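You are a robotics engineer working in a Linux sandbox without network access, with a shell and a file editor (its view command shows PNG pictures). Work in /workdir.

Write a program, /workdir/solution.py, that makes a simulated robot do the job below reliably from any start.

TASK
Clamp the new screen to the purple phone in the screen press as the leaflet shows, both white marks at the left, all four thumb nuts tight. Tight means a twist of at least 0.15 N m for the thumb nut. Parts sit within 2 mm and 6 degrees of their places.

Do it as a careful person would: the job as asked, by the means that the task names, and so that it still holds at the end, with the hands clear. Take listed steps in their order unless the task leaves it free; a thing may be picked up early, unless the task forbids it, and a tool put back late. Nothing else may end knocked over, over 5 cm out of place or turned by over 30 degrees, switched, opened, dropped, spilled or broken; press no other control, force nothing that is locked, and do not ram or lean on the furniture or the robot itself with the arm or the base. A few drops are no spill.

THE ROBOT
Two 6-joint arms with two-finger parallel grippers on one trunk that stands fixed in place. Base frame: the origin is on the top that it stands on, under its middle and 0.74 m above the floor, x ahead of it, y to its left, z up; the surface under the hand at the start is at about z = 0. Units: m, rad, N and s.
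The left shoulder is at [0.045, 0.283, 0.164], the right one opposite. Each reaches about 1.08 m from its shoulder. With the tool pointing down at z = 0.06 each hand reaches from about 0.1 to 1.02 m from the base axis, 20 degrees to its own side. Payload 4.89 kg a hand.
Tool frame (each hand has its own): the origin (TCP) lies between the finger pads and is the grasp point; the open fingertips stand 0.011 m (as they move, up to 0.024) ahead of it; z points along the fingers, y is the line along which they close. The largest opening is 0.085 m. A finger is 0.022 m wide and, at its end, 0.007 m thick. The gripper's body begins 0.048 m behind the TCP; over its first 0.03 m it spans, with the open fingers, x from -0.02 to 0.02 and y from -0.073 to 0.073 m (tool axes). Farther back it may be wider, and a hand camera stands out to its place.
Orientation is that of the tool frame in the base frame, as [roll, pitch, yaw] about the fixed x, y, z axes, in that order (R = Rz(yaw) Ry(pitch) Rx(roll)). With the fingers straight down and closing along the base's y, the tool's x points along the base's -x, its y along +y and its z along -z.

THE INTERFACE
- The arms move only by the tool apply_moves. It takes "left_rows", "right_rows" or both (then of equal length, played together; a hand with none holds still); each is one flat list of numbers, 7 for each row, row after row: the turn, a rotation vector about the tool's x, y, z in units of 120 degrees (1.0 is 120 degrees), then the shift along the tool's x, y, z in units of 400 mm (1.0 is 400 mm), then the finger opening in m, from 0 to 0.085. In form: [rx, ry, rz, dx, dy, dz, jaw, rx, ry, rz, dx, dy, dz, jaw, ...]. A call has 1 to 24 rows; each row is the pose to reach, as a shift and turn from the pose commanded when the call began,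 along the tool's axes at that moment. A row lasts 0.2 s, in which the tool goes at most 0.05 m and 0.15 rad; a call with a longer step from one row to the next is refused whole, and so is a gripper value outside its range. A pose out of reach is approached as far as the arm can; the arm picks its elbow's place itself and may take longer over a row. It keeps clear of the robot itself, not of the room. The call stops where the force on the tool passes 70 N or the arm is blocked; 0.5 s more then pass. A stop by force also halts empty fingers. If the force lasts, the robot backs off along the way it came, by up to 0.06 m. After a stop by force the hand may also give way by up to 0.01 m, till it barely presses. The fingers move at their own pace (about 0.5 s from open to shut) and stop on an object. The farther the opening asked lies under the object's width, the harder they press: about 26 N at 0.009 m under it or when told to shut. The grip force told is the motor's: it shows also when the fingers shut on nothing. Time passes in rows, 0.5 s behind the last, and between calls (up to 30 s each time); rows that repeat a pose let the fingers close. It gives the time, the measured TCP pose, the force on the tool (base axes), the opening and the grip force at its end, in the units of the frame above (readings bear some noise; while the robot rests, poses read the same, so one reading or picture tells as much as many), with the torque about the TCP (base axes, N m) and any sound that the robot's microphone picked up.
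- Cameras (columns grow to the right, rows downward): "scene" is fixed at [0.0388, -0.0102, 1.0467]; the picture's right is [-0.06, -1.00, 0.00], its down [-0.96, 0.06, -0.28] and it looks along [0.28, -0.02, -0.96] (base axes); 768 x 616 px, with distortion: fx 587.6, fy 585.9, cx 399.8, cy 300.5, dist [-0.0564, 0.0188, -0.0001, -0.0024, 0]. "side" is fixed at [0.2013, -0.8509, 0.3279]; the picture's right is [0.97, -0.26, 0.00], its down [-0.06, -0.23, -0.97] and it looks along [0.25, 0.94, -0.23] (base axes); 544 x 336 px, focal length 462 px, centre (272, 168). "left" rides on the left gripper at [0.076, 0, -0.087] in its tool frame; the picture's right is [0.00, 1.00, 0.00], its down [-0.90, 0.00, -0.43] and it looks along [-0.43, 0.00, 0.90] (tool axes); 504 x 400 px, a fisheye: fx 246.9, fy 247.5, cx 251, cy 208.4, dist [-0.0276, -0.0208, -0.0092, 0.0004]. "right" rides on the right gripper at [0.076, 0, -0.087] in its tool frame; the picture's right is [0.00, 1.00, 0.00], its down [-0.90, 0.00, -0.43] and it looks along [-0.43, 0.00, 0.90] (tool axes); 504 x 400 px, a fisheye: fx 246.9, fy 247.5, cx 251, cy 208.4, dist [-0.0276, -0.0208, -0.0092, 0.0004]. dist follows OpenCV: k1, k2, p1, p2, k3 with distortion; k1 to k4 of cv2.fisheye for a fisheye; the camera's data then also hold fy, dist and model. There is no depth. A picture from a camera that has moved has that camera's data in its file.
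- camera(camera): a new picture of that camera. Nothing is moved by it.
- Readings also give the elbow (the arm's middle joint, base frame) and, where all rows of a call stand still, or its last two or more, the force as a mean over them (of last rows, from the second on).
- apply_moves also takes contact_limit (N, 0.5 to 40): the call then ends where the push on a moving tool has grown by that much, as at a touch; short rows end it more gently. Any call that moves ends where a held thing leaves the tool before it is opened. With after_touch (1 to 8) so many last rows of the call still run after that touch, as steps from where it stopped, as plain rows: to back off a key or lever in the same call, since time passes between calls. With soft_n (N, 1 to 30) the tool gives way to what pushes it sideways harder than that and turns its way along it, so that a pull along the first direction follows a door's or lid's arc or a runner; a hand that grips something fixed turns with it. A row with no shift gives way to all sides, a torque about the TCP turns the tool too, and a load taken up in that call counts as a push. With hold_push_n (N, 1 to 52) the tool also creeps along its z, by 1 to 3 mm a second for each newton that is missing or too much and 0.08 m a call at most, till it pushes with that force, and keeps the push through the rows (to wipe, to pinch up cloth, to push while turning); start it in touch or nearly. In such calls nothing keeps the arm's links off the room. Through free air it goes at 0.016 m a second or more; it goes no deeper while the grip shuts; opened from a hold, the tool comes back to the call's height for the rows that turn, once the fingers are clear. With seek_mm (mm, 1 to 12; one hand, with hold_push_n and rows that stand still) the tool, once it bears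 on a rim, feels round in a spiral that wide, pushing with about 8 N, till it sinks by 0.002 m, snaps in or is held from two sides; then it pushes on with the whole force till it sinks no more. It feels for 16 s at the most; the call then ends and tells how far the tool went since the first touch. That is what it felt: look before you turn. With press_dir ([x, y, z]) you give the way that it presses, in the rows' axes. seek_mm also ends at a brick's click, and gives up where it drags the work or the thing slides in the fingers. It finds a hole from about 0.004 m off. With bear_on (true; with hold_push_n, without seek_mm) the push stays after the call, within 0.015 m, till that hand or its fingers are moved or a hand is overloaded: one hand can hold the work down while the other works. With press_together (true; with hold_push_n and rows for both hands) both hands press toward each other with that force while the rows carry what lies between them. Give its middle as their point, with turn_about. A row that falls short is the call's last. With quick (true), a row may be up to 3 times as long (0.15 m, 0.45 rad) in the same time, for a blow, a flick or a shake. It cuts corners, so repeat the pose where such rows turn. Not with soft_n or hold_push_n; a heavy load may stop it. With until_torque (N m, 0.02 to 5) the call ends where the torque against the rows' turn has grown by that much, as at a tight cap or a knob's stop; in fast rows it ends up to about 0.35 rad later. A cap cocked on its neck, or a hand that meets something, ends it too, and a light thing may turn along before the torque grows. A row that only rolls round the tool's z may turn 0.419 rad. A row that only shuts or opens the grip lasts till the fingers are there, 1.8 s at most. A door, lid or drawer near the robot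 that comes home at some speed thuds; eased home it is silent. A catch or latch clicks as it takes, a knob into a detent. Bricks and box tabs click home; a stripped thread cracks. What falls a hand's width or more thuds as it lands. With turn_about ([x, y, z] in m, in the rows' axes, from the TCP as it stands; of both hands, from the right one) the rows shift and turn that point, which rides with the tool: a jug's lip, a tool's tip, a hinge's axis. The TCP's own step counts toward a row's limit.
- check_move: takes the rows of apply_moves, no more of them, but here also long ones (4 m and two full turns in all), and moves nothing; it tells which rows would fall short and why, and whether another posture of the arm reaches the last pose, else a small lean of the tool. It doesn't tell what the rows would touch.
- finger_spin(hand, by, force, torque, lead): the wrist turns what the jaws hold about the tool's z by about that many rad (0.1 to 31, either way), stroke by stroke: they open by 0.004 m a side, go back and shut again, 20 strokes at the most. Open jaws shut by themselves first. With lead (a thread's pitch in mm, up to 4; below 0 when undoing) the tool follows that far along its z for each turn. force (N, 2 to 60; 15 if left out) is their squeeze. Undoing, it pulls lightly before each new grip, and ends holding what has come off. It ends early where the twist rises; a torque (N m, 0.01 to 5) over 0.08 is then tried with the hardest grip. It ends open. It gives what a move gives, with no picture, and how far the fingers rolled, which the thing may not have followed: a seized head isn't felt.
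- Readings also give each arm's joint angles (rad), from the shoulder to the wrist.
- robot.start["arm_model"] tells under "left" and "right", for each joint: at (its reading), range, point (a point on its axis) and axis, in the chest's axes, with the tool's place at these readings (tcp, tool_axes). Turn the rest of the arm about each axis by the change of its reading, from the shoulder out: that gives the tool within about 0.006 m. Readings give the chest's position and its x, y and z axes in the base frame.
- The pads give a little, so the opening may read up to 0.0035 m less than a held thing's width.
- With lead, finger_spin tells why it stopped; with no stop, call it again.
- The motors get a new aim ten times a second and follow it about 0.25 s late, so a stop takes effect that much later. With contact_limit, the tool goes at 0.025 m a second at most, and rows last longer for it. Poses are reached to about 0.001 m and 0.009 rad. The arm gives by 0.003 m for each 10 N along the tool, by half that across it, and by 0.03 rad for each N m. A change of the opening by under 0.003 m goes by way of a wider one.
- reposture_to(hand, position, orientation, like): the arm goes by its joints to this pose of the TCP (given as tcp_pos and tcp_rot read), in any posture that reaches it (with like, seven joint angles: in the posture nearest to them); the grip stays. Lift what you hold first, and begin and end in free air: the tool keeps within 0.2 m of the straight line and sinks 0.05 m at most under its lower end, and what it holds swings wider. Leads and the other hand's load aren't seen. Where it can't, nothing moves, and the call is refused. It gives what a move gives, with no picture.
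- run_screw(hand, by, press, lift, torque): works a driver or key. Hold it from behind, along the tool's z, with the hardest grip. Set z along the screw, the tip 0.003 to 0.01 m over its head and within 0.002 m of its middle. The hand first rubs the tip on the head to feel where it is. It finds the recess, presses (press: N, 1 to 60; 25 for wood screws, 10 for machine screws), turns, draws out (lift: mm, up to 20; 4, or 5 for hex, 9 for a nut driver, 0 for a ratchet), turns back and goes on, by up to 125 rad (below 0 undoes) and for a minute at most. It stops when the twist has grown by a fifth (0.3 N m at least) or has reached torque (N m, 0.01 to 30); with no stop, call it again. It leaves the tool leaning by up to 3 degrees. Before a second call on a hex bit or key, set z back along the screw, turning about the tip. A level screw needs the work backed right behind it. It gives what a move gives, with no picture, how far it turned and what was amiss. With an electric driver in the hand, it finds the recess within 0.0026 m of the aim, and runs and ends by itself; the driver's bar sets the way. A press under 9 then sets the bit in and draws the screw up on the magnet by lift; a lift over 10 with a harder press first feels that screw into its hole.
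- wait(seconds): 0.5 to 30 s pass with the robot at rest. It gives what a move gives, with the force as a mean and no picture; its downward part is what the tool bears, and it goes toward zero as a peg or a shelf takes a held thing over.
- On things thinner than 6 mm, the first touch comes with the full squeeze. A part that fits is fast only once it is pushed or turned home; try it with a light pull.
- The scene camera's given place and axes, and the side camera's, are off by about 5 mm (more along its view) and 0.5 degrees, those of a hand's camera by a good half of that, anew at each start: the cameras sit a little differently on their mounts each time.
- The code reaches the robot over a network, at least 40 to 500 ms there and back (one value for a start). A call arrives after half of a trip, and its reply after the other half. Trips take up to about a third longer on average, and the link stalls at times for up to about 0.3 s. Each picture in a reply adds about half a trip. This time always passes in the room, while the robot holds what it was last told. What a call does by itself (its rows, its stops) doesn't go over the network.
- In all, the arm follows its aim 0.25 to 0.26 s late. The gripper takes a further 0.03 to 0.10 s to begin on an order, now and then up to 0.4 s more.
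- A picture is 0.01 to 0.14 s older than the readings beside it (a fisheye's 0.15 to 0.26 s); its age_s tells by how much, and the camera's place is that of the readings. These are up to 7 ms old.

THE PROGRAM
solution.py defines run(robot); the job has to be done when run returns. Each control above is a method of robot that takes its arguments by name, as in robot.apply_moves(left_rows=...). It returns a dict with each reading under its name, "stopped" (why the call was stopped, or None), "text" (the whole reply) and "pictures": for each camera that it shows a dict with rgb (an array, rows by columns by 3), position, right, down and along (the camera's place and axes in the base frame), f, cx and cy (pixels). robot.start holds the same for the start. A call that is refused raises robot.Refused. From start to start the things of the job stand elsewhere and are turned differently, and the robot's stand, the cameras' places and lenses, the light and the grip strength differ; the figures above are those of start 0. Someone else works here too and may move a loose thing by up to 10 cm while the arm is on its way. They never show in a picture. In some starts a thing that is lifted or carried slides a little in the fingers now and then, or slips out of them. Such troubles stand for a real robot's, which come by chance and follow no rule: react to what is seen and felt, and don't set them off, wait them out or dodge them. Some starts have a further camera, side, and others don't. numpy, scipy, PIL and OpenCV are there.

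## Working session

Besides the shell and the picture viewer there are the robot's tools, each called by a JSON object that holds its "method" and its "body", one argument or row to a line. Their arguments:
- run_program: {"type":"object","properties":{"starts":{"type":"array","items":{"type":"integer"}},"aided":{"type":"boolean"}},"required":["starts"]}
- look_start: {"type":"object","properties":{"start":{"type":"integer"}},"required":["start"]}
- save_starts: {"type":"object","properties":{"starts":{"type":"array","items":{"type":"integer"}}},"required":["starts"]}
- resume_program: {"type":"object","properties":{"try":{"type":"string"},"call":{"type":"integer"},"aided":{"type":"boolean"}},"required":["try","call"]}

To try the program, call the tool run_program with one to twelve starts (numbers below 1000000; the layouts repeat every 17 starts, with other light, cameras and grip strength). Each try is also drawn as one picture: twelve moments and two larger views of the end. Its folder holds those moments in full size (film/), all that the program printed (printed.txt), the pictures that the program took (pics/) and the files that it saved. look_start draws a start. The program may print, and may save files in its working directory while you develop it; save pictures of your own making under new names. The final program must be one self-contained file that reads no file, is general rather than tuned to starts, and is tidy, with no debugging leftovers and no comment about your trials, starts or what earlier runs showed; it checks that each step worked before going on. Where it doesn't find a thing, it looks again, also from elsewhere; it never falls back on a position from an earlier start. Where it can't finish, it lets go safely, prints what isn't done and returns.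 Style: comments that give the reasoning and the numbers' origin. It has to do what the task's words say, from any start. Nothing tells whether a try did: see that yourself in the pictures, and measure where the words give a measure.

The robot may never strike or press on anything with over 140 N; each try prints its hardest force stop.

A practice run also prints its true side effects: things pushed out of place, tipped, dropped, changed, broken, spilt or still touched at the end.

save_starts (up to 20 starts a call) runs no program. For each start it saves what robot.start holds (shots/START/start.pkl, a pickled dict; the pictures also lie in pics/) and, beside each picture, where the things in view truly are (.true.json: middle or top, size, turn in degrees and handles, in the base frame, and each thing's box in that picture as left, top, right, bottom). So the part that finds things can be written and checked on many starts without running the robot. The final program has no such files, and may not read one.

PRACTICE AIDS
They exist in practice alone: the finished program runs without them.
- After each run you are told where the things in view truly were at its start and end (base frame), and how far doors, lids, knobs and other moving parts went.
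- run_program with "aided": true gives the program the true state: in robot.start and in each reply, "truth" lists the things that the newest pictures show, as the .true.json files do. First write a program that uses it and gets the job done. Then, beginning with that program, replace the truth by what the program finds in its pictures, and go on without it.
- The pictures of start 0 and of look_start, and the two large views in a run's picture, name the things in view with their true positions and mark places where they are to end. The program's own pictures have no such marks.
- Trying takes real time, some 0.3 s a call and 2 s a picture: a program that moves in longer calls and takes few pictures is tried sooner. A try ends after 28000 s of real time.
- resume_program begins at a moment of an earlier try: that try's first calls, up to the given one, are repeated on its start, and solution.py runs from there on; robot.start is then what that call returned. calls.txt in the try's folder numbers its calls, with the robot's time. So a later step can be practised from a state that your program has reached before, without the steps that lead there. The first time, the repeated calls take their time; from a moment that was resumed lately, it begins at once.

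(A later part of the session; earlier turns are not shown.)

{"method": "run_program", "body": {
  "starts": [136,137,139,140,141,142,143,145,147,149,151,152],
  "aided": false
}}

```text
start 136: the program ran to its end; ended at 1522 s after 536 calls; force stops 0; side effects: none; picture: runs/030_start136/film.png
truly, at the start (base frame, m): screen press middle [0.357, 0.058, 0.032], turned -98.0 degrees; screenless phone middle [0.288, 0.285, 0.016], turned -90.0 degrees; new screen middle [0.382, 0.285, 0.013], turned -90.0 degrees; silicone pad middle [0.288, -0.182, 0.014], turned -93.0 degrees; pressure plate middle [0.377, -0.175, 0.016], turned -92.0 degrees; clamp bar middle [0.166, 0.083, 0.005], turned 18.0 degrees; clamp bar middle [0.212, -0.143, 0.005], turned -1.0 degrees; rubber buffer middle [0.147, 0.26, 0.005], turned -9.0 degrees; rubber buffer middle [0.496, 0.398, 0.005], turned -124.0 degrees; rubber buffer middle [0.547, 0.281, 0.005], turned 107.0 degrees; rubber buffer middle [0.675, 0.285, 0.005], turned 6.0 degrees; thumb nut middle [0.473, -0.056, 0.007], turned -49.0 degrees; thumb nut middle [0.425, -0.07, 0.007], turned 1.0 degrees; thumb nut middle [0.484, -0.182, 0.007], turned 83.0 degrees; thumb nut middle [0.436, -0.314, 0.007], turned 161.0 degrees; lid middle [0.671, -0.32, 0.116], turned -94.0 degrees
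truly, at the end (base frame, m): screen press middle [0.353, 0.055, 0.032], turned -98.0 degrees; screenless phone middle [0.354, 0.055, 0.018], turned -98.0 degrees; new screen middle [0.354, 0.055, 0.021], turned -98.0 degrees; silicone pad middle [0.353, 0.055, 0.024], turned -98.0 degrees; pressure plate middle [0.354, 0.055, 0.03], turned -98.0 degrees; clamp bar middle [0.358, 0.09, 0.039], turned 82.0 degrees; clamp bar middle [0.349, 0.02, 0.039], turned 82.0 degrees; rubber buffer middle [0.312, 0.097, 0.049], turned -154.0 degrees; rubber buffer middle [0.393, 0.013, 0.049], turned -173.0 degrees; rubber buffer middle [0.303, 0.026, 0.049], turned 73.0 degrees; rubber buffer middle [0.403, 0.083, 0.049], turned -30.0 degrees; thumb nut middle [0.404, 0.084, 0.061], turned -127.0 degrees; thumb nut middle [0.394, 0.013, 0.061], turned -96.0 degrees; thumb nut middle [0.313, 0.097, 0.061], turned 5.0 degrees; thumb nut middle [0.303, 0.026, 0.061], turned 145.0 degrees; leaflet middle [0.618, 0.009, 0.133], turned -92.0 degrees
Done: the press is filled, and each nut stands a twist of 0.19 N m.

start 137: the program ran to its end; ended at 1656 s after 556 calls; force stops 0; side effects: none; picture: runs/030_start137/film.png
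truly, at the start (base frame, m): screen press middle [0.333, 0.008, 0.032], turned -87.0 degrees; screenless phone middle [0.239, 0.232, 0.016], turned -100.0 degrees; new screen middle [0.332, 0.235, 0.013], turned -90.0 degrees; silicone pad middle [0.238, -0.235, 0.014], turned -90.0 degrees; pressure plate middle [0.33, -0.238, 0.016], turned -93.0 degrees; clamp bar middle [0.121, 0.103, 0.005], turned 118.0 degrees; clamp bar middle [0.092, -0.04, 0.005], turned -169.0 degrees; rubber buffer middle [0.428, 0.141, 0.005], turned 84.0 degrees; rubber buffer middle [0.441, 0.035, 0.005], turned 169.0 degrees; rubber buffer middle [0.416, 0.202, 0.005], turned 154.0 degrees; rubber buffer middle [0.146, 0.02, 0.005], turned 64.0 degrees; thumb nut middle [0.435, -0.073, 0.007], turned -128.0 degrees; thumb nut middle [0.367, -0.126, 0.007], turned 90.0 degrees; thumb nut middle [0.41, -0.235, 0.007], turned 96.0 degrees; thumb nut middle [0.445, -0.138, 0.007], turned 52.0 degrees; lid middle [0.621, -0.37, 0.116], turned -94.0 degrees
truly, at the end (base frame, m): screen press middle [0.323, 0.008, 0.032], turned -84.0 degrees; screenless phone middle [0.323, 0.007, 0.017], turned -84.0 degrees; new screen middle [0.323, 0.007, 0.021], turned -83.0 degrees; silicone pad middle [0.323, 0.008, 0.024], turned 96.0 degrees; pressure plate middle [0.323, 0.008, 0.03], turned -83.0 degrees; clamp bar middle [0.319, 0.043, 0.039], turned 96.0 degrees; clamp bar middle [0.327, -0.028, 0.039], turned 96.0 degrees; rubber buffer middle [0.365, 0.048, 0.049], turned 70.0 degrees; rubber buffer middle [0.281, -0.033, 0.049], turned 176.0 degrees; rubber buffer middle [0.373, -0.023, 0.049], turned 138.0 degrees; rubber buffer middle [0.274, 0.037, 0.049], turned 47.0 degrees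; thumb nut middle [0.273, 0.038, 0.061], turned 134.0 degrees; thumb nut middle [0.281, -0.033, 0.061], turned -32.0 degrees; thumb nut middle [0.373, -0.023, 0.061], turned 10.0 degrees; thumb nut middle [0.365, 0.048, 0.061], turned -40.0 degrees; leaflet middle [0.58, 0.043, 0.133], turned -90.0 degrees
Done: the press is filled, and each nut stands a twist of 0.19 N m.

start 139: the program ran to its end; ended at 1501 s after 563 calls; force stops 0; side effects: none; picture: runs/030_start139/film.png
truly, at the start (base frame, m): screen press middle [0.365, 0.082, 0.032], turned -90.0 degrees; screenless phone middle [0.288, 0.285, 0.016], turned -90.0 degrees; new screen middle [0.382, 0.285, 0.013], turned -90.0 degrees; silicone pad middle [0.288, -0.185, 0.014], turned -90.0 degrees; pressure plate middle [0.382, -0.185, 0.016], turned -90.0 degrees; clamp bar middle [0.272, 0.412, 0.005], turned -78.0 degrees; clamp bar middle [0.136, 0.194, 0.005], turned -3.0 degrees; rubber buffer middle [0.509, 0.147, 0.005], turned -42.0 degrees; rubber buffer middle [0.488, 0.315, 0.005], turned 56.0 degrees; rubber buffer middle [0.232, 0.141, 0.005], turned 16.0 degrees; rubber buffer middle [0.467, 0.178, 0.005], turned -151.0 degrees; thumb nut middle [0.346, -0.052, 0.007], turned 71.0 degrees; thumb nut middle [0.44, -0.054, 0.007], turned -111.0 degrees; thumb nut middle [0.543, -0.233, 0.007], turned -127.0 degrees; thumb nut middle [0.494, -0.131, 0.007], turned 102.0 degrees; leaflet middle [0.641, 0.05, 0.133], turned -90.0 degrees
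truly, at the end (base frame, m): screen press middle [0.357, 0.08, 0.032], turned -90.0 degrees; screenless phone middle [0.357, 0.08, 0.018], turned -90.0 degrees; new screen middle [0.357, 0.081, 0.021], turned -90.0 degrees; silicone pad middle [0.357, 0.081, 0.024], turned -90.0 degrees; pressure plate middle [0.358, 0.081, 0.03], turned -90.0 degrees; clamp bar middle [0.357, 0.116, 0.039], turned 90.0 degrees; clamp bar middle [0.357, 0.045, 0.039], turned -90.0 degrees; rubber buffer middle [0.404, 0.045, 0.049], turned -71.0 degrees; rubber buffer middle [0.311, 0.115, 0.049], turned 30.0 degrees; rubber buffer middle [0.311, 0.044, 0.049], turned 17.0 degrees; rubber buffer middle [0.403, 0.116, 0.049], turned -175.0 degrees; thumb nut middle [0.312, 0.044, 0.061], turned -31.0 degrees; thumb nut middle [0.311, 0.116, 0.061], turned 163.0 degrees; thumb nut middle [0.404, 0.044, 0.061], turned 144.0 degrees; thumb nut middle [0.403, 0.116, 0.061], turned -11.0 degrees; leaflet middle [0.641, 0.05, 0.133], turned -90.0 degrees
Trouble: the pad slipped out of the fingers
Done: the press is filled, and each nut stands a twist of 0.19 N m.

start 140: the program ran to its end; ended at 1730 s after 602 calls; force stops 0; side effects: none; picture: runs/030_start140/film.png
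truly, at the start (base frame, m): screen press middle [0.421, 0.355, 0.032], turned 170.0 degrees; screenless phone middle [0.288, 0.585, 0.016], turned -90.0 degrees; new screen middle [0.379, 0.586, 0.013], turned -90.0 degrees; silicone pad middle [0.287, 0.115, 0.014], turned -92.0 degrees; pressure plate middle [0.376, 0.116, 0.016], turned -90.0 degrees; clamp bar middle [0.208, 0.296, 0.005], turned -87.0 degrees; clamp bar middle [0.219, 0.179, 0.005], turned 174.0 degrees; rubber buffer middle [0.156, 0.521, 0.005], turned -25.0 degrees; rubber buffer middle [0.11, 0.6, 0.005], turned 177.0 degrees; rubber buffer middle [0.289, 0.49, 0.005], turned 135.0 degrees; rubber buffer middle [0.372, 0.227, 0.005], turned -160.0 degrees; thumb nut middle [0.501, 0.232, 0.007], turned -158.0 degrees; thumb nut middle [0.502, 0.175, 0.007], turned -59.0 degrees; thumb nut middle [0.476, 0.123, 0.007], turned 145.0 degrees; thumb nut middle [0.394, -0.059, 0.007], turned -48.0 degrees; lid middle [0.671, -0.02, 0.116], turned -94.0 degrees
truly, at the end (base frame, m): screen press middle [0.411, 0.35, 0.032], turned -88.0 degrees; screenless phone middle [0.412, 0.35, 0.018], turned -88.0 degrees; new screen middle [0.412, 0.351, 0.021], turned -89.0 degrees; silicone pad middle [0.412, 0.349, 0.024], turned -88.0 degrees; pressure plate middle [0.411, 0.35, 0.03], turned -88.0 degrees; clamp bar middle [0.41, 0.386, 0.039], turned -89.0 degrees; clamp bar middle [0.412, 0.315, 0.039], turned -88.0 degrees; rubber buffer middle [0.366, 0.313, 0.049], turned 29.0 degrees; rubber buffer middle [0.456, 0.387, 0.049], turned 179.0 degrees; rubber buffer middle [0.459, 0.315, 0.049], turned -153.0 degrees; thumb nut middle [0.366, 0.313, 0.061], turned 61.0 degrees; thumb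 nut middle [0.456, 0.387, 0.061], turned -158.0 degrees; thumb nut middle [0.458, 0.315, 0.061], turned 68.0 degrees; thumb nut middle [0.364, 0.385, 0.061], turned -26.0 degrees; lid middle [0.671, -0.02, 0.116], turned -94.0 degrees; takeaway cup middle [0.67, -0.02, 0.056], turned -94.0 degrees
Trouble: the fingers shut to 0.0001 m, which is not the width of the buffer
Done: the press is filled, and each nut stands a twist of 0.19 N m.

start 141: the program ran to its end; ended at 1563 s after 557 calls; force stops 0; side effects: none; picture: runs/030_start141/film.png
truly, at the start (base frame, m): screen press middle [0.321, -0.046, 0.032], turned -100.0 degrees; screenless phone middle [0.288, 0.185, 0.016], turned -90.0 degrees; new screen middle [0.382, 0.185, 0.013], turned -90.0 degrees; silicone pad middle [0.288, -0.285, 0.014], turned -90.0 degrees; pressure plate middle [0.379, -0.296, 0.016], turned -87.0 degrees; clamp bar middle [0.102, 0.043, 0.005], turned 149.0 degrees; clamp bar middle [0.182, -0.151, 0.005], turned 174.0 degrees; rubber buffer middle [0.436, 0.358, 0.005], turned 55.0 degrees; rubber buffer middle [0.454, 0.202, 0.005], turned 149.0 degrees; rubber buffer middle [0.549, 0.306, 0.005], turned 85.0 degrees; rubber buffer middle [0.337, 0.088, 0.005], turned -111.0 degrees; thumb nut middle [0.454, -0.13, 0.007], turned 84.0 degrees; thumb nut middle [0.471, -0.174, 0.007], turned 104.0 degrees; thumb nut middle [0.482, -0.299, 0.007], turned 100.0 degrees; thumb nut middle [0.513, -0.371, 0.007], turned -180.0 degrees; lid middle [0.672, -0.42, 0.116], turned -94.0 degrees
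truly, at the end (base frame, m): screen press middle [0.315, -0.049, 0.032], turned -101.0 degrees; screenless phone middle [0.315, -0.049, 0.018], turned -101.0 degrees; new screen middle [0.315, -0.049, 0.021], turned -101.0 degrees; silicone pad middle [0.315, -0.049, 0.024], turned -101.0 degrees; pressure plate middle [0.315, -0.049, 0.03], turned -101.0 degrees; clamp bar middle [0.322, -0.014, 0.039], turned 79.0 degrees; clamp bar middle [0.308, -0.084, 0.039], turned -101.0 degrees; rubber buffer middle [0.353, -0.093, 0.049], turned -24.0 degrees; rubber buffer middle [0.367, -0.023, 0.049], turned 126.0 degrees; rubber buffer middle [0.277, -0.006, 0.049], turned 42.0 degrees; rubber buffer middle [0.262, -0.075, 0.049], turned -133.0 degrees; thumb nut middle [0.263, -0.076, 0.061], turned -151.0 degrees; thumb nut middle [0.367, -0.022, 0.061], turned 16.0 degrees; thumb nut middle [0.354, -0.093, 0.061], turned -113.0 degrees; thumb nut middle [0.277, -0.005, 0.061], turned 102.0 degrees; leaflet middle [0.603, -0.022, 0.133], turned -90.0 degrees
Trouble: the bar was gripped far off its middle
Trouble: the bar was gripped far off its middle
Trouble: the bar slipped out of the fingers
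Done: the press is filled, and each nut stands a twist of 0.19 N m.

start 142: the program ran to its end; ended at 1709 s after 556 calls; force stops 0; side effects: none; picture: runs/030_start142/film.png
truly, at the start (base frame, m): screen press middle [0.385, 0.097, 0.032], turned 91.0 degrees; screenless phone middle [0.288, 0.285, 0.016], turned -90.0 degrees; new screen middle [0.382, 0.285, 0.013], turned -90.0 degrees; silicone pad middle [0.291, -0.186, 0.014], turned -93.0 degrees; pressure plate middle [0.382, -0.185, 0.016], turned -90.0 degrees; clamp bar middle [0.185, -0.017, 0.005], turned 72.0 degrees; clamp bar middle [0.281, 0.076, 0.005], turned -167.0 degrees; rubber buffer middle [0.461, 0.323, 0.005], turned -161.0 degrees; rubber buffer middle [0.374, -0.036, 0.005], turned 121.0 degrees; rubber buffer middle [0.214, 0.115, 0.005], turned -178.0 degrees; rubber buffer middle [0.262, 0.173, 0.005], turned -17.0 degrees; thumb nut middle [0.49, 0.029, 0.007], turned 50.0 degrees; thumb nut middle [0.422, -0.037, 0.007], turned -29.0 degrees; thumb nut middle [0.508, -0.069, 0.007], turned -136.0 degrees; thumb nut middle [0.319, -0.325, 0.007], turned -89.0 degrees; lid middle [0.671, -0.32, 0.116], turned -94.0 degrees
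truly, at the end (base frame, m): screen press middle [0.377, 0.098, 0.032], turned -90.0 degrees; screenless phone middle [0.378, 0.097, 0.017], turned -90.0 degrees; new screen middle [0.377, 0.098, 0.021], turned -90.0 degrees; silicone pad middle [0.377, 0.098, 0.024], turned -89.0 degrees; pressure plate middle [0.378, 0.098, 0.03], turned -89.0 degrees; clamp bar middle [0.377, 0.133, 0.039], turned 90.0 degrees; clamp bar middle [0.377, 0.062, 0.039], turned -90.0 degrees; rubber buffer middle [0.423, 0.133, 0.049], turned 177.0 degrees; rubber buffer middle [0.423, 0.062, 0.049], turned 145.0 degrees; rubber buffer middle [0.331, 0.062, 0.049], turned -179.0 degrees; rubber buffer middle [0.332, 0.133, 0.049], turned -21.0 degrees; thumb nut middle [0.423, 0.134, 0.061], turned -50.0 degrees; thumb nut middle [0.423, 0.062, 0.061], turned -165.0 degrees; thumb nut middle [0.331, 0.061, 0.061], turned 56.0 degrees; thumb nut middle [0.331, 0.133, 0.061], turned -168.0 degrees; wash bottle middle [0.65, 0.549, 0.105], turned -120.0 degrees
Done: the press is filled, and each nut stands a twist of 0.19 N m.

start 143: the program ran to its end; ended at 1730 s after 607 calls; force stops 0; side effects: none; picture: runs/030_start143/film.png
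truly, at the start (base frame, m): screen press middle [0.313, 0.382, 0.032], turned -73.0 degrees; screenless phone middle [0.238, 0.585, 0.016], turned -90.0 degrees; new screen middle [0.332, 0.585, 0.013], turned -90.0 degrees; silicone pad middle [0.239, 0.11, 0.014], turned -89.0 degrees; pressure plate middle [0.332, 0.115, 0.016], turned -90.0 degrees; clamp bar middle [0.399, 0.251, 0.005], turned 91.0 degrees; clamp bar middle [0.131, 0.264, 0.005], turned -94.0 degrees; rubber buffer middle [0.163, 0.677, 0.005], turned 55.0 degrees; rubber buffer middle [0.202, 0.719, 0.005], turned 106.0 degrees; rubber buffer middle [0.333, 0.734, 0.005], turned 31.0 degrees; rubber buffer middle [0.125, 0.54, 0.005], turned -145.0 degrees; thumb nut middle [0.435, 0.394, 0.007], turned -22.0 degrees; thumb nut middle [0.442, 0.202, 0.007], turned 15.0 degrees; thumb nut middle [0.54, 0.116, 0.007], turned -156.0 degrees; thumb nut middle [0.411, 0.127, 0.007], turned -82.0 degrees; lid middle [0.621, -0.02, 0.116], turned -94.0 degrees
truly, at the end (base frame, m): screen press middle [0.304, 0.378, 0.032], turned -76.0 degrees; screenless phone middle [0.304, 0.379, 0.018], turned -76.0 degrees; new screen middle [0.305, 0.379, 0.021], turned -76.0 degrees; silicone pad middle [0.304, 0.378, 0.024], turned -77.0 degrees; pressure plate middle [0.305, 0.378, 0.03], turned -76.0 degrees; clamp bar middle [0.295, 0.413, 0.039], turned -76.0 degrees; clamp bar middle [0.313, 0.344, 0.039], turned -76.0 degrees; rubber buffer middle [0.25, 0.402, 0.049], turned 7.0 degrees; rubber buffer middle [0.269, 0.332, 0.049], turned 37.0 degrees; rubber buffer middle [0.34, 0.424, 0.049], turned -105.0 degrees; thumb nut middle [0.251, 0.402, 0.061], turned 21.0 degrees; thumb nut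 middle [0.34, 0.424, 0.061], turned -105.0 degrees; thumb nut middle [0.268, 0.332, 0.061], turned -147.0 degrees; thumb nut middle [0.358, 0.354, 0.061], turned 159.0 degrees; microscope column middle [0.42, -0.18, 0.097], turned -90.0 degrees; lid middle [0.621, -0.02, 0.116], turned -94.0 degrees
Done: the press is filled, and each nut stands a twist of 0.19 N m.

start 145: the program ran to its end; ended at 1507 s after 531 calls; force stops 0; side effects: none; picture: runs/030_start145/film.png
truly, at the start (base frame, m): screen press middle [0.32, 0.087, 0.032], turned -79.0 degrees; screenless phone middle [0.286, 0.273, 0.016], turned -91.0 degrees; new screen middle [0.382, 0.285, 0.013], turned -90.0 degrees; silicone pad middle [0.288, -0.183, 0.014], turned -96.0 degrees; pressure plate middle [0.382, -0.185, 0.016], turned -90.0 degrees; clamp bar middle [0.107, -0.073, 0.005], turned -73.0 degrees; clamp bar middle [0.252, -0.06, 0.005], turned -102.0 degrees; rubber buffer middle [0.329, 0.401, 0.005], turned 56.0 degrees; rubber buffer middle [0.259, 0.397, 0.005], turned -113.0 degrees; rubber buffer middle [0.468, -0.01, 0.005], turned -1.0 degrees; rubber buffer middle [0.178, 0.034, 0.005], turned -122.0 degrees; thumb nut middle [0.453, 0.086, 0.007], turned 174.0 degrees; thumb nut middle [0.471, -0.058, 0.007], turned -177.0 degrees; thumb nut middle [0.496, -0.204, 0.007], turned -135.0 degrees; thumb nut middle [0.539, -0.258, 0.007], turned -28.0 degrees; lid middle [0.672, -0.32, 0.116], turned -94.0 degrees
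truly, at the end (base frame, m): screen press middle [0.317, 0.085, 0.032], turned -78.0 degrees; screenless phone middle [0.318, 0.085, 0.018], turned -78.0 degrees; new screen middle [0.318, 0.085, 0.021], turned -78.0 degrees; silicone pad middle [0.317, 0.085, 0.024], turned -78.0 degrees; pressure plate middle [0.317, 0.085, 0.03], turned -79.0 degrees; clamp bar middle [0.31, 0.12, 0.039], turned 102.0 degrees; clamp bar middle [0.325, 0.051, 0.039], turned -78.0 degrees; rubber buffer middle [0.265, 0.11, 0.049], turned 2.0 degrees; rubber buffer middle [0.355, 0.129, 0.049], turned -11.0 degrees; rubber buffer middle [0.369, 0.06, 0.049], turned 3.0 degrees; rubber buffer middle [0.279, 0.04, 0.049], turned -135.0 degrees; thumb nut middle [0.37, 0.059, 0.061], turned 25.0 degrees; thumb nut middle [0.355, 0.13, 0.061], turned 91.0 degrees; thumb nut middle [0.28, 0.041, 0.061], turned 140.0 degrees; thumb nut middle [0.265, 0.111, 0.061], turned -92.0 degrees; leaflet middle [0.646, 0.05, 0.133], turned -91.0 degrees
Done: the press is filled, and each nut stands a twist of 0.19 N m.

start 147: the program ran to its end; ended at 1604 s after 522 calls; force stops 0; side effects: none; picture: runs/030_start147/film.png
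truly, at the start (base frame, m): screen press middle [0.36, -0.05, 0.032], turned -90.0 degrees; screenless phone middle [0.288, 0.185, 0.016], turned -90.0 degrees; new screen middle [0.382, 0.185, 0.013], turned -90.0 degrees; silicone pad middle [0.284, -0.28, 0.014], turned -93.0 degrees; pressure plate middle [0.382, -0.285, 0.016], turned -90.0 degrees; clamp bar middle [0.137, 0.148, 0.005], turned -19.0 degrees; clamp bar middle [0.357, -0.177, 0.005], turned 88.0 degrees; rubber buffer middle [0.52, 0.315, 0.005], turned -80.0 degrees; rubber buffer middle [0.464, 0.139, 0.005], turned 161.0 degrees; rubber buffer middle [0.239, 0.302, 0.005], turned 20.0 degrees; rubber buffer middle [0.233, 0.041, 0.005], turned 176.0 degrees; thumb nut middle [0.469, -0.052, 0.007], turned 75.0 degrees; thumb nut middle [0.481, -0.104, 0.007], turned -76.0 degrees; thumb nut middle [0.457, -0.231, 0.007], turned -52.0 degrees; thumb nut middle [0.465, -0.309, 0.007], turned 57.0 degrees; lid middle [0.671, -0.42, 0.116], turned -94.0 degrees
truly, at the end (base frame, m): screen press middle [0.355, -0.053, 0.032], turned -89.0 degrees; screenless phone middle [0.354, -0.052, 0.018], turned -89.0 degrees; new screen middle [0.355, -0.052, 0.021], turned -89.0 degrees; silicone pad middle [0.354, -0.053, 0.024], turned -89.0 degrees; pressure plate middle [0.354, -0.053, 0.03], turned -89.0 degrees; clamp bar middle [0.354, -0.017, 0.039], turned -89.0 degrees; clamp bar middle [0.355, -0.088, 0.039], turned 91.0 degrees; rubber buffer middle [0.4, -0.016, 0.049], turned -101.0 degrees; rubber buffer middle [0.401, -0.088, 0.049], turned 138.0 degrees; rubber buffer middle [0.309, -0.089, 0.049], turned 128.0 degrees; rubber buffer middle [0.308, -0.018, 0.049], turned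 -170.0 degrees; thumb nut middle [0.308, -0.017, 0.061], turned -32.0 degrees; thumb nut middle [0.4, -0.016, 0.061], turned -166.0 degrees; thumb nut middle [0.401, -0.088, 0.061], turned -161.0 degrees; thumb nut middle [0.309, -0.089, 0.061], turned -3.0 degrees; leaflet middle [0.611, 0.008, 0.133], turned -89.0 degrees
Trouble: the nut slipped out of the fingers
Done: the press is filled, and each nut stands a twist of 0.19 N m.

start 149: the program ran to its end; ended at 1654 s after 564 calls; force stops 0; side effects: none; picture: runs/030_start149/film.png
truly, at the start (base frame, m): screen press middle [0.32, 0.087, 0.032], turned -97.0 degrees; screenless phone middle [0.241, 0.34, 0.016], turned -89.0 degrees; new screen middle [0.332, 0.335, 0.013], turned -90.0 degrees; silicone pad middle [0.238, -0.135, 0.014], turned -90.0 degrees; pressure plate middle [0.332, -0.135, 0.016], turned -90.0 degrees; clamp bar middle [0.1, 0.125, 0.005], turned 56.0 degrees; clamp bar middle [0.131, 0.01, 0.005], turned -7.0 degrees; rubber buffer middle [0.048, 0.211, 0.005], turned -84.0 degrees; rubber buffer middle [0.315, 0.48, 0.005], turned -38.0 degrees; rubber buffer middle [0.433, 0.178, 0.005], turned -151.0 degrees; rubber buffer middle [0.482, 0.396, 0.005], turned -18.0 degrees; thumb nut middle [0.438, 0.016, 0.007], turned -53.0 degrees; thumb nut middle [0.454, -0.137, 0.007], turned 96.0 degrees; thumb nut middle [0.518, -0.179, 0.007], turned -55.0 degrees; thumb nut middle [0.459, -0.246, 0.007], turned -28.0 degrees; leaflet middle [0.581, 0.115, 0.133], turned -89.0 degrees
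truly, at the end (base frame, m): screen press middle [0.306, 0.093, 0.032], turned -96.0 degrees; screenless phone middle [0.306, 0.093, 0.018], turned -96.0 degrees; new screen middle [0.306, 0.093, 0.021], turned -96.0 degrees; silicone pad middle [0.306, 0.093, 0.024], turned -96.0 degrees; pressure plate middle [0.306, 0.093, 0.03], turned -96.0 degrees; clamp bar middle [0.302, 0.057, 0.039], turned 84.0 degrees; clamp bar middle [0.31, 0.128, 0.039], turned 84.0 degrees; rubber buffer middle [0.257, 0.062, 0.049], turned -149.0 degrees; rubber buffer middle [0.264, 0.133, 0.049], turned 93.0 degrees; rubber buffer middle [0.348, 0.053, 0.049], turned -161.0 degrees; rubber buffer middle [0.355, 0.123, 0.049], turned -64.0 degrees; thumb nut middle [0.264, 0.133, 0.061], turned 34.0 degrees; thumb nut middle [0.348, 0.052, 0.061], turned -105.0 degrees; thumb nut middle [0.355, 0.124, 0.061], turned -157.0 degrees; thumb nut middle [0.256, 0.062, 0.061], turned -117.0 degrees; leaflet middle [0.581, 0.115, 0.133], turned -89.0 degrees
Trouble: the plate slipped out of the fingers
Trouble: the plate is in its place after all
Done: the press is filled, and each nut stands a twist of 0.19 N m.

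start 151: the program ran to its end; ended at 1702 s after 551 calls; force stops 0; side effects: none; picture: runs/030_start151/film.png
truly, at the start (base frame, m): screen press middle [0.367, 0.033, 0.032], turned -92.0 degrees; screenless phone middle [0.289, 0.283, 0.016], turned -85.0 degrees; new screen middle [0.382, 0.285, 0.013], turned -90.0 degrees; silicone pad middle [0.288, -0.178, 0.014], turned -83.0 degrees; pressure plate middle [0.382, -0.192, 0.016], turned -93.0 degrees; clamp bar middle [0.187, -0.01, 0.005], turned -144.0 degrees; clamp bar middle [0.12, 0.172, 0.005], turned -33.0 degrees; rubber buffer middle [0.261, 0.166, 0.005], turned 20.0 degrees; rubber buffer middle [0.462, 0.091, 0.005], turned -97.0 degrees; rubber buffer middle [0.505, 0.089, 0.005], turned 166.0 degrees; rubber buffer middle [0.323, 0.408, 0.005], turned -140.0 degrees; thumb nut middle [0.505, -0.06, 0.007], turned 94.0 degrees; thumb nut middle [0.467, -0.136, 0.007], turned 136.0 degrees; thumb nut middle [0.517, -0.227, 0.007], turned -170.0 degrees; thumb nut middle [0.471, -0.196, 0.007], turned 6.0 degrees; lid middle [0.671, -0.32, 0.116], turned -94.0 degrees
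truly, at the end (base frame, m): screen press middle [0.361, 0.029, 0.032], turned -92.0 degrees; screenless phone middle [0.361, 0.029, 0.018], turned -92.0 degrees; new screen middle [0.362, 0.03, 0.021], turned -92.0 degrees; silicone pad middle [0.361, 0.03, 0.024], turned -91.0 degrees; pressure plate middle [0.361, 0.029, 0.03], turned -92.0 degrees; clamp bar middle [0.36, -0.006, 0.039], turned -92.0 degrees; clamp bar middle [0.363, 0.065, 0.039], turned -92.0 degrees; rubber buffer middle [0.313, -0.005, 0.049], turned -10.0 degrees; rubber buffer middle [0.408, 0.063, 0.049], turned -102.0 degrees; rubber buffer middle [0.405, -0.009, 0.049], turned 162.0 degrees; rubber buffer middle [0.317, 0.067, 0.049], turned -11.0 degrees; thumb nut middle [0.316, 0.067, 0.061], turned 7.0 degrees; thumb nut middle [0.408, 0.064, 0.061], turned 57.0 degrees; thumb nut middle [0.314, -0.005, 0.061], turned 107.0 degrees; thumb nut middle [0.406, -0.008, 0.061], turned -72.0 degrees; leaflet middle [0.641, 0.05, 0.133], turned -90.0 degrees
Done: the press is filled, and each nut stands a twist of 0.19 N m.

start 152: the program ran to its end; ended at 1603 s after 527 calls; force stops 0; side effects: none; picture: runs/030_start152/film.png
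truly, at the start (base frame, m): screen press middle [0.35, 0.182, 0.032], turned -89.0 degrees; screenless phone middle [0.292, 0.373, 0.016], turned -94.0 degrees; new screen middle [0.382, 0.385, 0.013], turned -90.0 degrees; silicone pad middle [0.288, -0.085, 0.014], turned -90.0 degrees; pressure plate middle [0.38, -0.092, 0.016], turned -91.0 degrees; clamp bar middle [0.154, 0.25, 0.005], turned -127.0 degrees; clamp bar middle [0.127, 0.007, 0.005], turned -150.0 degrees; rubber buffer middle [0.441, 0.535, 0.005], turned 41.0 degrees; rubber buffer middle [0.449, 0.13, 0.005], turned 95.0 degrees; rubber buffer middle [0.197, 0.07, 0.005], turned 135.0 degrees; rubber buffer middle [0.477, 0.487, 0.005], turned -16.0 degrees; thumb nut middle [0.463, 0.033, 0.007], turned -2.0 degrees; thumb nut middle [0.313, 0.04, 0.007], turned 129.0 degrees; thumb nut middle [0.524, -0.046, 0.007], turned -21.0 degrees; thumb nut middle [0.489, -0.094, 0.007], turned 0.0 degrees; lid middle [0.671, -0.22, 0.116], turned -94.0 degrees
truly, at the end (base frame, m): screen press middle [0.342, 0.184, 0.032], turned -89.0 degrees; screenless phone middle [0.343, 0.184, 0.018], turned -89.0 degrees; new screen middle [0.343, 0.184, 0.021], turned -89.0 degrees; silicone pad middle [0.343, 0.183, 0.024], turned -89.0 degrees; pressure plate middle [0.342, 0.183, 0.03], turned -89.0 degrees; clamp bar middle [0.341, 0.219, 0.039], turned 91.0 degrees; clamp bar middle [0.343, 0.148, 0.039], turned -89.0 degrees; rubber buffer middle [0.296, 0.219, 0.049], turned -19.0 degrees; rubber buffer middle [0.389, 0.149, 0.049], turned 84.0 degrees; rubber buffer middle [0.297, 0.148, 0.049], turned 149.0 degrees; rubber buffer middle [0.388, 0.22, 0.049], turned -51.0 degrees; thumb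 nut middle [0.389, 0.149, 0.061], turned -160.0 degrees; thumb nut middle [0.296, 0.219, 0.061], turned 41.0 degrees; thumb nut middle [0.388, 0.221, 0.061], turned -109.0 degrees; thumb nut middle [0.297, 0.147, 0.061], turned -138.0 degrees; microscope column middle [0.47, -0.38, 0.097], turned -90.0 degrees
Done: the press is filled, and each nut stands a twist of 0.19 N m.
```

```bash
cd /workdir && cmp solution.py tmp/solution_029.py && echo same && ls runs | grep 030 && ls runs/030_start140 && cat tmp/end28.py | head -60 && cat tmp/seq.py
```

```text
same
030_start136
030_start137
030_start139
030_start140
030_start141
030_start142
030_start143
030_start145
030_start147
030_start149
030_start151
030_start152
calls.txt
film
film.png
pics
printed.txt
solution.py
import numpy as np
# press; marked slabs; pad and plate; bars; buffers; nuts -- end truth of batch 028
E={
119:((.351,.06,-98),[(.352,.06,-98),(.351,.06,-98)],[(.351,.059,-98),(.35,.059,-98)],[(.356,.095,82),(.345,.025,82)],[(.311,.101),(.402,.088),(.3,.031),(.392,.018)],[(.402,.089),(.391,.018),(.311,.102),(.3,.031)]),
120:((.329,.003,-87),[(.33,.003,-87),(.329,.003,-87)],[(.329,.003,93),(.329,.004,-87)],[(.327,.039,93),(.331,-.032,93)],[(.373,.041),(.377,-.03),(.285,-.035),(.282,.037)],[(.373,.042),(.281,.037),(.377,-.03),(.285,-.035)]),
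122:((.361,.08,-91),[(.362,.08,-91),(.362,.08,-91)],[(.362,.081,-91),(.361,.081,-91)],[(.362,.116,89),(.361,.045,-91)],[(.407,.044),(.317,.118),(.314,.045),(.408,.116)],[(.315,.045),(.316,.117),(.407,.044),(.408,.116)]),
126:((.309,.379,-75),[(.31,.379,-75),(.31,.379,-75)],[(.309,.378,-75),(.309,.379,-75)],[(.299,.414,-75),(.318,.345,-75)],[(.274,.333),(.363,.357),(.256,.401),(.344,.425)],[(.255,.402),(.344,.426),(.363,.356),(.274,.332)]),
128:((.315,.085,-78),[(.315,.086,-78),(.315,.086,-78)],[(.315,.085,-78),(.315,.085,-78)],[(.322,.051,-78),(.307,.12,102)],[(.262,.111),(.352,.129),(.367,.06),(.277,.041)],[(.367,.059),(.352,.13),(.277,.041),(.262,.111)]),
121:((.368,-.035,-64),[(.368,-.035,-64),(.368,-.035,-64)],[(.369,-.036,116),(.369,-.035,-64)],[(.383,-.068,116),(.353,-.004,-64)],[(.394,.016),(.312,-.023),(.425,-.047),(.342,-.087)],[(.425,-.048),(.311,-.023),(.394,.017),(.342,-.088)]),
123:((.412,.354,-93),[(.412,.355,-93),(.412,.355,-93)],[(.412,.354,-92),(.412,.354,-92)],[(.414,.39,-93),(.409,.319,-93)],[(.368,.393),(.364,.321),(.459,.388),(.456,.316)],[(.364,.321),(.459,.388),(.456,.316),(.367,.393)]),
125:((.359,.096,-92),[(.359,.095,-92),(.359,.095,-92)],[(.358,.096,-92),(.359,.096,-92)],[(.358,.06,88),(.36,.131,-92)],[(.406,.13),(.403,.058),(.312,.061),(.315,.133)],[(.406,.13),(.403,.058),(.314,.133),(.311,.061)]),
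127:((.344,.063,-88),[(.344,.063,-88),(.345,.063,-88)],[(.345,.062,-88),(.345,.062,-88)],[(.343,.099,92),(.346,.027,-88)],[(.389,.1),(.392,.029),(.299,.026),(.298,.097)],[(.297,.098),(.299,.026),(.391,.029),(.389,.1)]),
129:((.306,-.001,-89),[(.306,-.001,-89),(.306,-.002,-89)],[(.305,-.001,91),(.305,-.001,-88)],[(.306,-.038,-89),(.305,.034,-89)],[(.35,.035),(.259,.033),(.261,-.038)],[(.351,.036),(.261,-.039),(.353,-.036),(.259,.033)]),
131:((.281,.138,-93),[(.281,.139,-93),(.281,.138,-93)],[(.281,.138,-93),(.281,.139,-93)],[(.283,.174,-93),(.28,.103,87)],[(.237,.176),(.325,.101),(.233,.105),(.329,.171)],[(.329,.172),(.233,.105),(.237,.176),(.325,.1)]),
133:((.314,.075,-105),[(.315,.074,-105)],[(.314,.074,-105),(.314,.074,-105)],[(.323,.109,75),(.306,.04,-105)],[(.279,.121),(.261,.052)],[(.349,.028),(.279,.121),(.368,.097),(.261,.052)])}
for s,(p,mk,rest,bars,bufs,nuts) in E.items():
    a=np.radians(p[2]); R=np.array([[np.cos(a),-np.sin(a)],[np.sin(a),np.cos(a)]])
    off=lambda L,t: 1e3*max(np.linalg.norm(abs((np.array(q[:2])-p[:2])@R)-t) for q in L)
    print(s,'mm: slabs %.1f bars %.1f buffers %.1f nuts %.1f'%(off(mk+rest,[0,0]),off(bars,[.036,0]),off(bufs,[.036,.046]),off(nuts,[.036,.046])),
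      'deg: marked',max(abs((q[2]-p[2]+180)%360-180) for q in mk),'rest',max(abs((q[2]-p[2]+90)%180-90) for q in rest+bars),'listed',len(mk+rest+bars+bufs+nuts))
import sys,glob,json,os
import numpy as np
run=sys.argv[1]
fs=sorted(glob.glob(f'runs/{run}/pics/*.json'))
out=[]
for f in fs:
    d=json.load(open(f)); p=np.array(d['position']); 
    out.append(f"{os.path.basename(f)[:5]}({p[0]*1e3:.0f},{p[1]*1e3:.0f},{p[2]*1e3:.0f})")
print(' '.join(out[int(sys.argv[2]):int(sys.argv[3])]))
```

View /workdir/runs/030_start140/film.png

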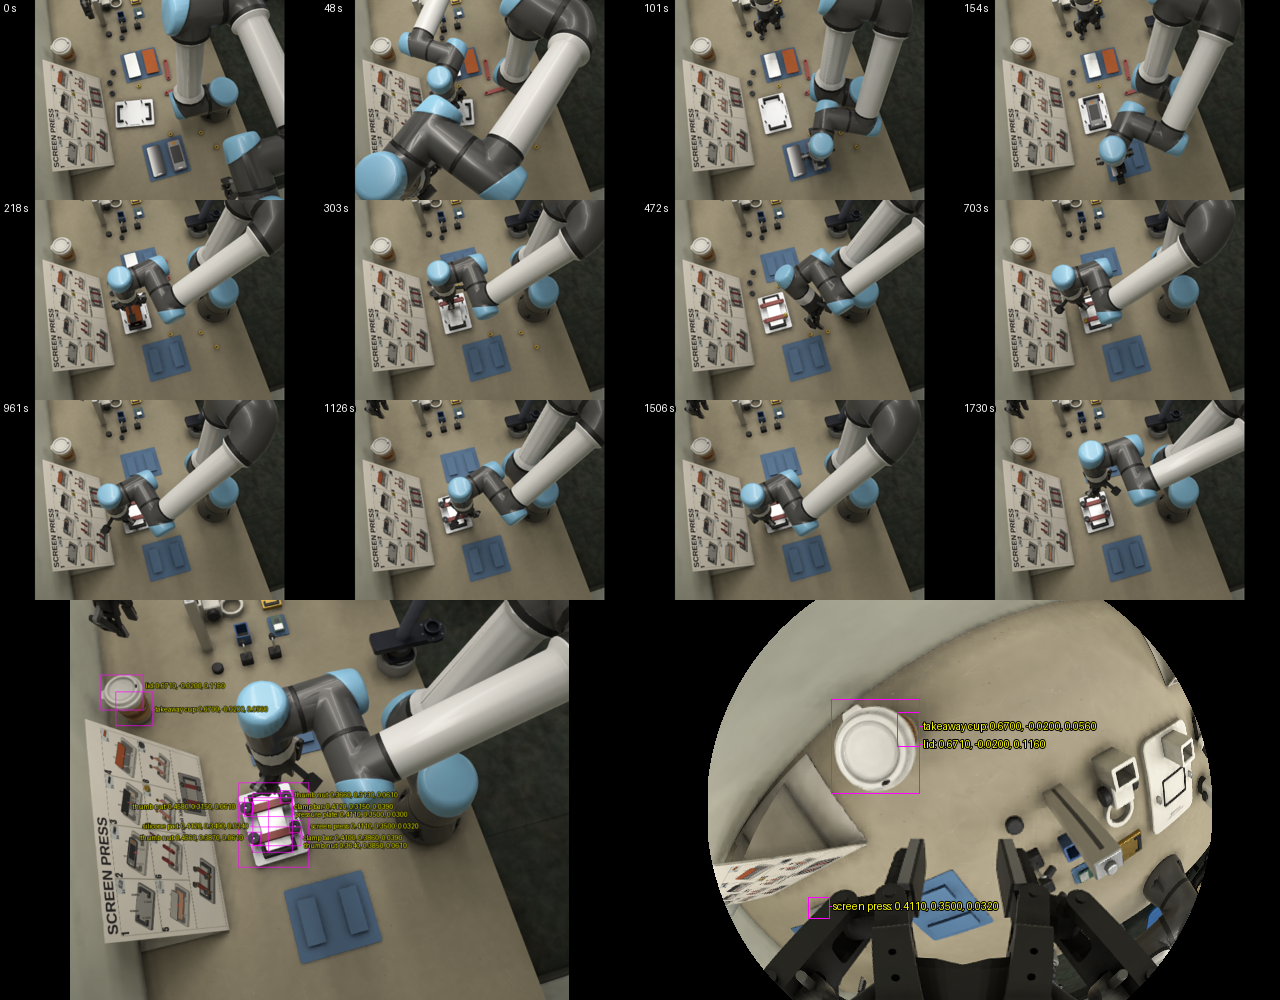

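View /workdir/runs/030_start143/film.png

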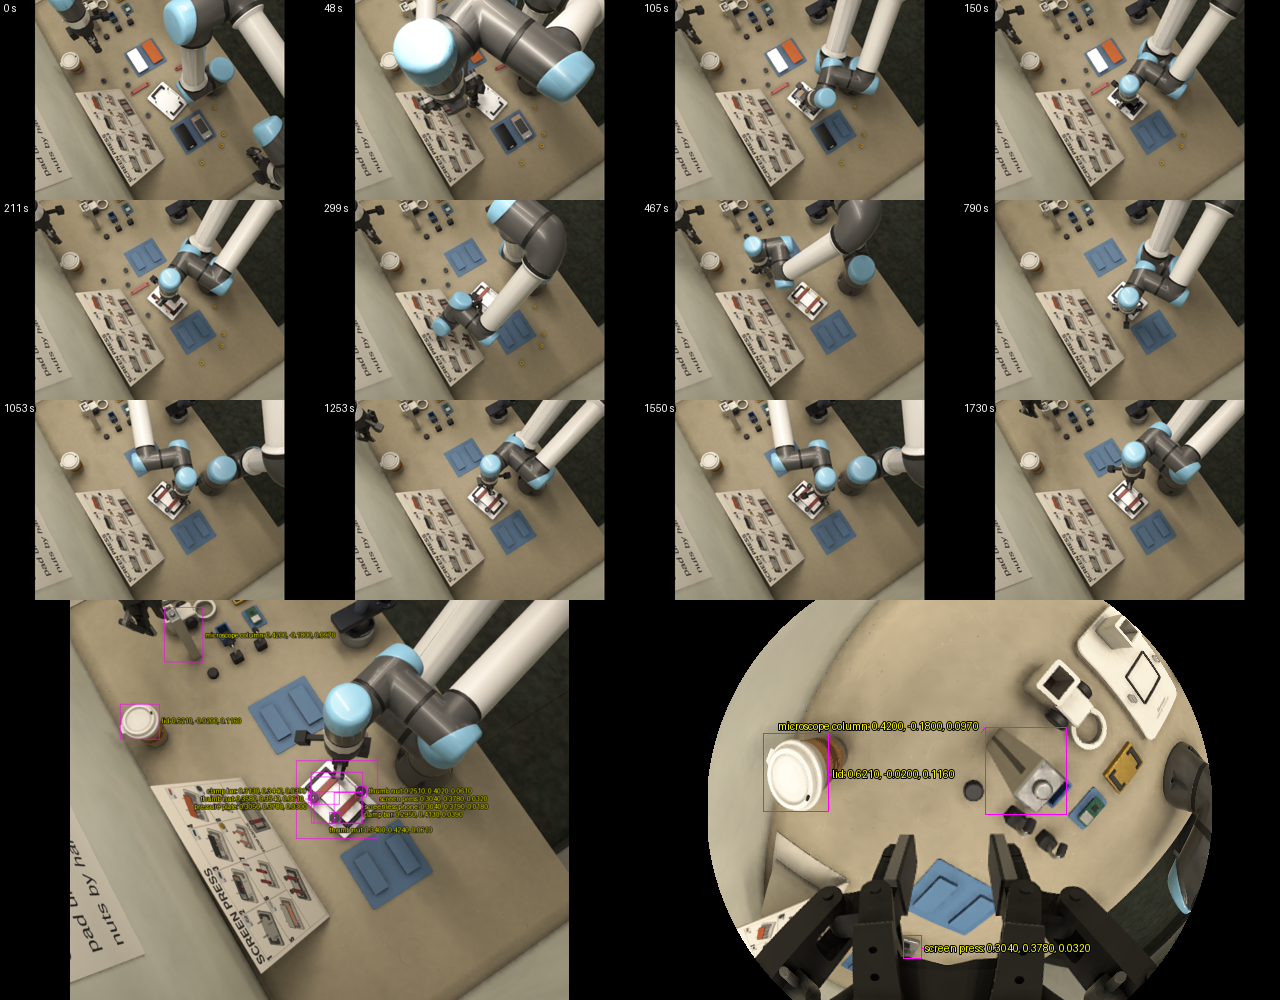

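```bash
cd /workdir && for r in 030_start140 030_start143; do echo == $r; cat runs/$r/printed.txt; python3 tmp/seq.py $r 0 400; done
```

```text
== 030_start140
Trouble: the fingers shut to 0.0001 m, which is not the width of the buffer
Done: the press is filled, and each nut stands a twist of 0.19 N m.
000_l(129,784,422) 000_r(398,7,428) 000_s(368,673,1053) 000_s(-356,-307,417) 004_l(424,430,205) 008_l(348,354,208) 012_l(425,276,207) 017_r(366,302,208) 021_r(368,410,206) 026_r(475,303,207) 032_l(408,356,201) 047_l(421,342,201) 051_l(291,515,200) 061_l(289,510,120) 068_l(420,280,179) 072_l(421,279,148) 083_l(420,278,201) 088_l(376,666,201) 095_l(378,663,118) 102_l(421,431,178) 106_l(421,431,146) 115_l(422,430,200) 118_l(422,430,202) 129_l(422,430,202) 133_l(290,193,204) 141_l(289,192,116) 148_l(422,430,176) 151_l(422,431,146) 160_l(421,432,201) 163_l(374,193,202) 171_l(376,193,120) 178_l(420,431,179) 181_l(422,431,148) 190_l(422,432,202) 193_l(226,255,201) 200_l(228,254,114) 206_l(344,319,185) 214_l(345,318,202) 217_l(272,304,230) 226_l(220,297,143) 233_l(432,390,214) 241_l(433,391,229) 246_l(110,730,177) 255_l(110,700,89) 264_l(326,476,161) 275_l(328,474,176) 280_l(276,644,149) 292_l(252,619,174) 297_l(214,580,235) 301_l(214,464,235) 308_l(198,503,142) 316_l(369,306,215) 324_l(372,300,228) 327_l(344,436,206) 332_l(214,491,205) 335_l(288,567,207) 341_l(303,589,89) 348_l(417,473,162) 356_l(415,470,176) 359_l(371,302,206) 362_l(449,228,207) 367_l(296,227,207) 373_l(296,230,113) 379_l(392,314,185) 387_l(393,315,202) 390_l(405,155,201) 396_l(405,152,114) 402_l(394,314,188) 412_l(406,361,202) 415_l(429,260,202) 424_l(431,262,113) 430_l(301,312,185) 439_l(311,360,202) 443_l(429,205,199) 450_l(432,206,114) 456_l(390,386,187) 466_l(403,430,201) 469_r(396,-75,222) 488_l(434,288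,199) 494_l(434,288,114) 500_l(308,424,185) 511_l(338,457,201) 514_l(349,460,201) 523_l(394,285,203) 532_l(425,461,203) 542_l(367,389,202) 551_l(319,442,202) 560_l(457,392,201) 568_l(457,466,203) 577_l(302,282,203) 587_l(307,337,200) 595_l(408,259,201) 606_l(404,332,201) 615_l(314,364,202) 626_l(290,392,201) 635_l(388,342,201) 644_l(383,415,202) 652_l(312,364,201)
== 030_start143
Done: the press is filled, and each nut stands a twist of 0.19 N m.
000_l(128,795,400) 000_r(392,84,422) 000_s(437,545,1090) 000_s(-670,-470,476) 004_l(251,428,206) 008_l(364,428,206) 013_l(308,298,207) 018_r(372,324,237) 023_r(410,284,176) 028_r(261,326,207) 033_l(236,512,200) 041_l(239,535,140) 048_l(326,335,200) 052_l(327,336,169) 062_l(326,335,199) 066_l(326,335,167) 075_l(327,333,220) 079_l(326,512,203) 087_l(333,508,117) 094_l(335,306,177) 098_l(335,309,145) 109_l(334,310,201) 112_l(335,309,202) 116_l(238,25,200) 125_l(240,33,116) 132_l(336,309,176) 135_l(333,308,144) 143_l(332,309,202) 146_l(336,36,201) 154_l(333,39,120) 161_l(334,309,181) 164_l(335,308,148) 172_l(334,310,202) 175_l(297,250,203) 184_l(300,249,114) 192_l(398,445,186) 202_l(398,446,201) 207_l(274,273,230) 216_l(174,260,142) 222_l(362,358,215) 230_l(364,360,230) 234_l(188,695,150) 241_l(169,648,63) 250_l(313,542,134) 259_l(314,543,147) 263_l(305,807,205) 270_l(303,804,112) 276_l(419,416,184) 285_l(420,414,200) 288_l(175,795,203) 296_l(174,788,113) 302_l(333,391,186) 310_l(331,389,202) 313_l(141,676,220) 320_l(116,676,134) 327_l(225,435,206) 334_l(226,436,219) 337_l(410,207,202) 344_l(412,202,114) 350_l(312,412,186) 363_l(352,435,203) 368_l(511,46,203) 374_l(510,44,114) 382_l(335,279,187) 391_l(266,409,201) 394_l(370,229,203) 403_l(373,231,113) 409_l(274,407,185) 419_l(274,457,202) 423_l(357,421,202) 440_r(419,67,200) 448_r(420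,66,113) 455_r(313,350,184) 465_r(245,475,202) 469_r(226,472,202) 479_l(288,357,198) 489_l(286,380,201) 499_l(305,404,202) 510_r(225,469,199) 520_l(391,432,200) 531_l(351,504,202) 539_l(303,405,201) 549_r(309,349,200) 559_l(309,309,199) 570_l(306,360,202) 578_l(302,403,203) 588_r(325,370,201) 599_l(289,328,201) 609_l(282,381,200) 618_l(339,304,201) 629_r(322,372,200) 639_l(414,300,200) 650_l(406,385,202) 658_l(340,300,202)
```

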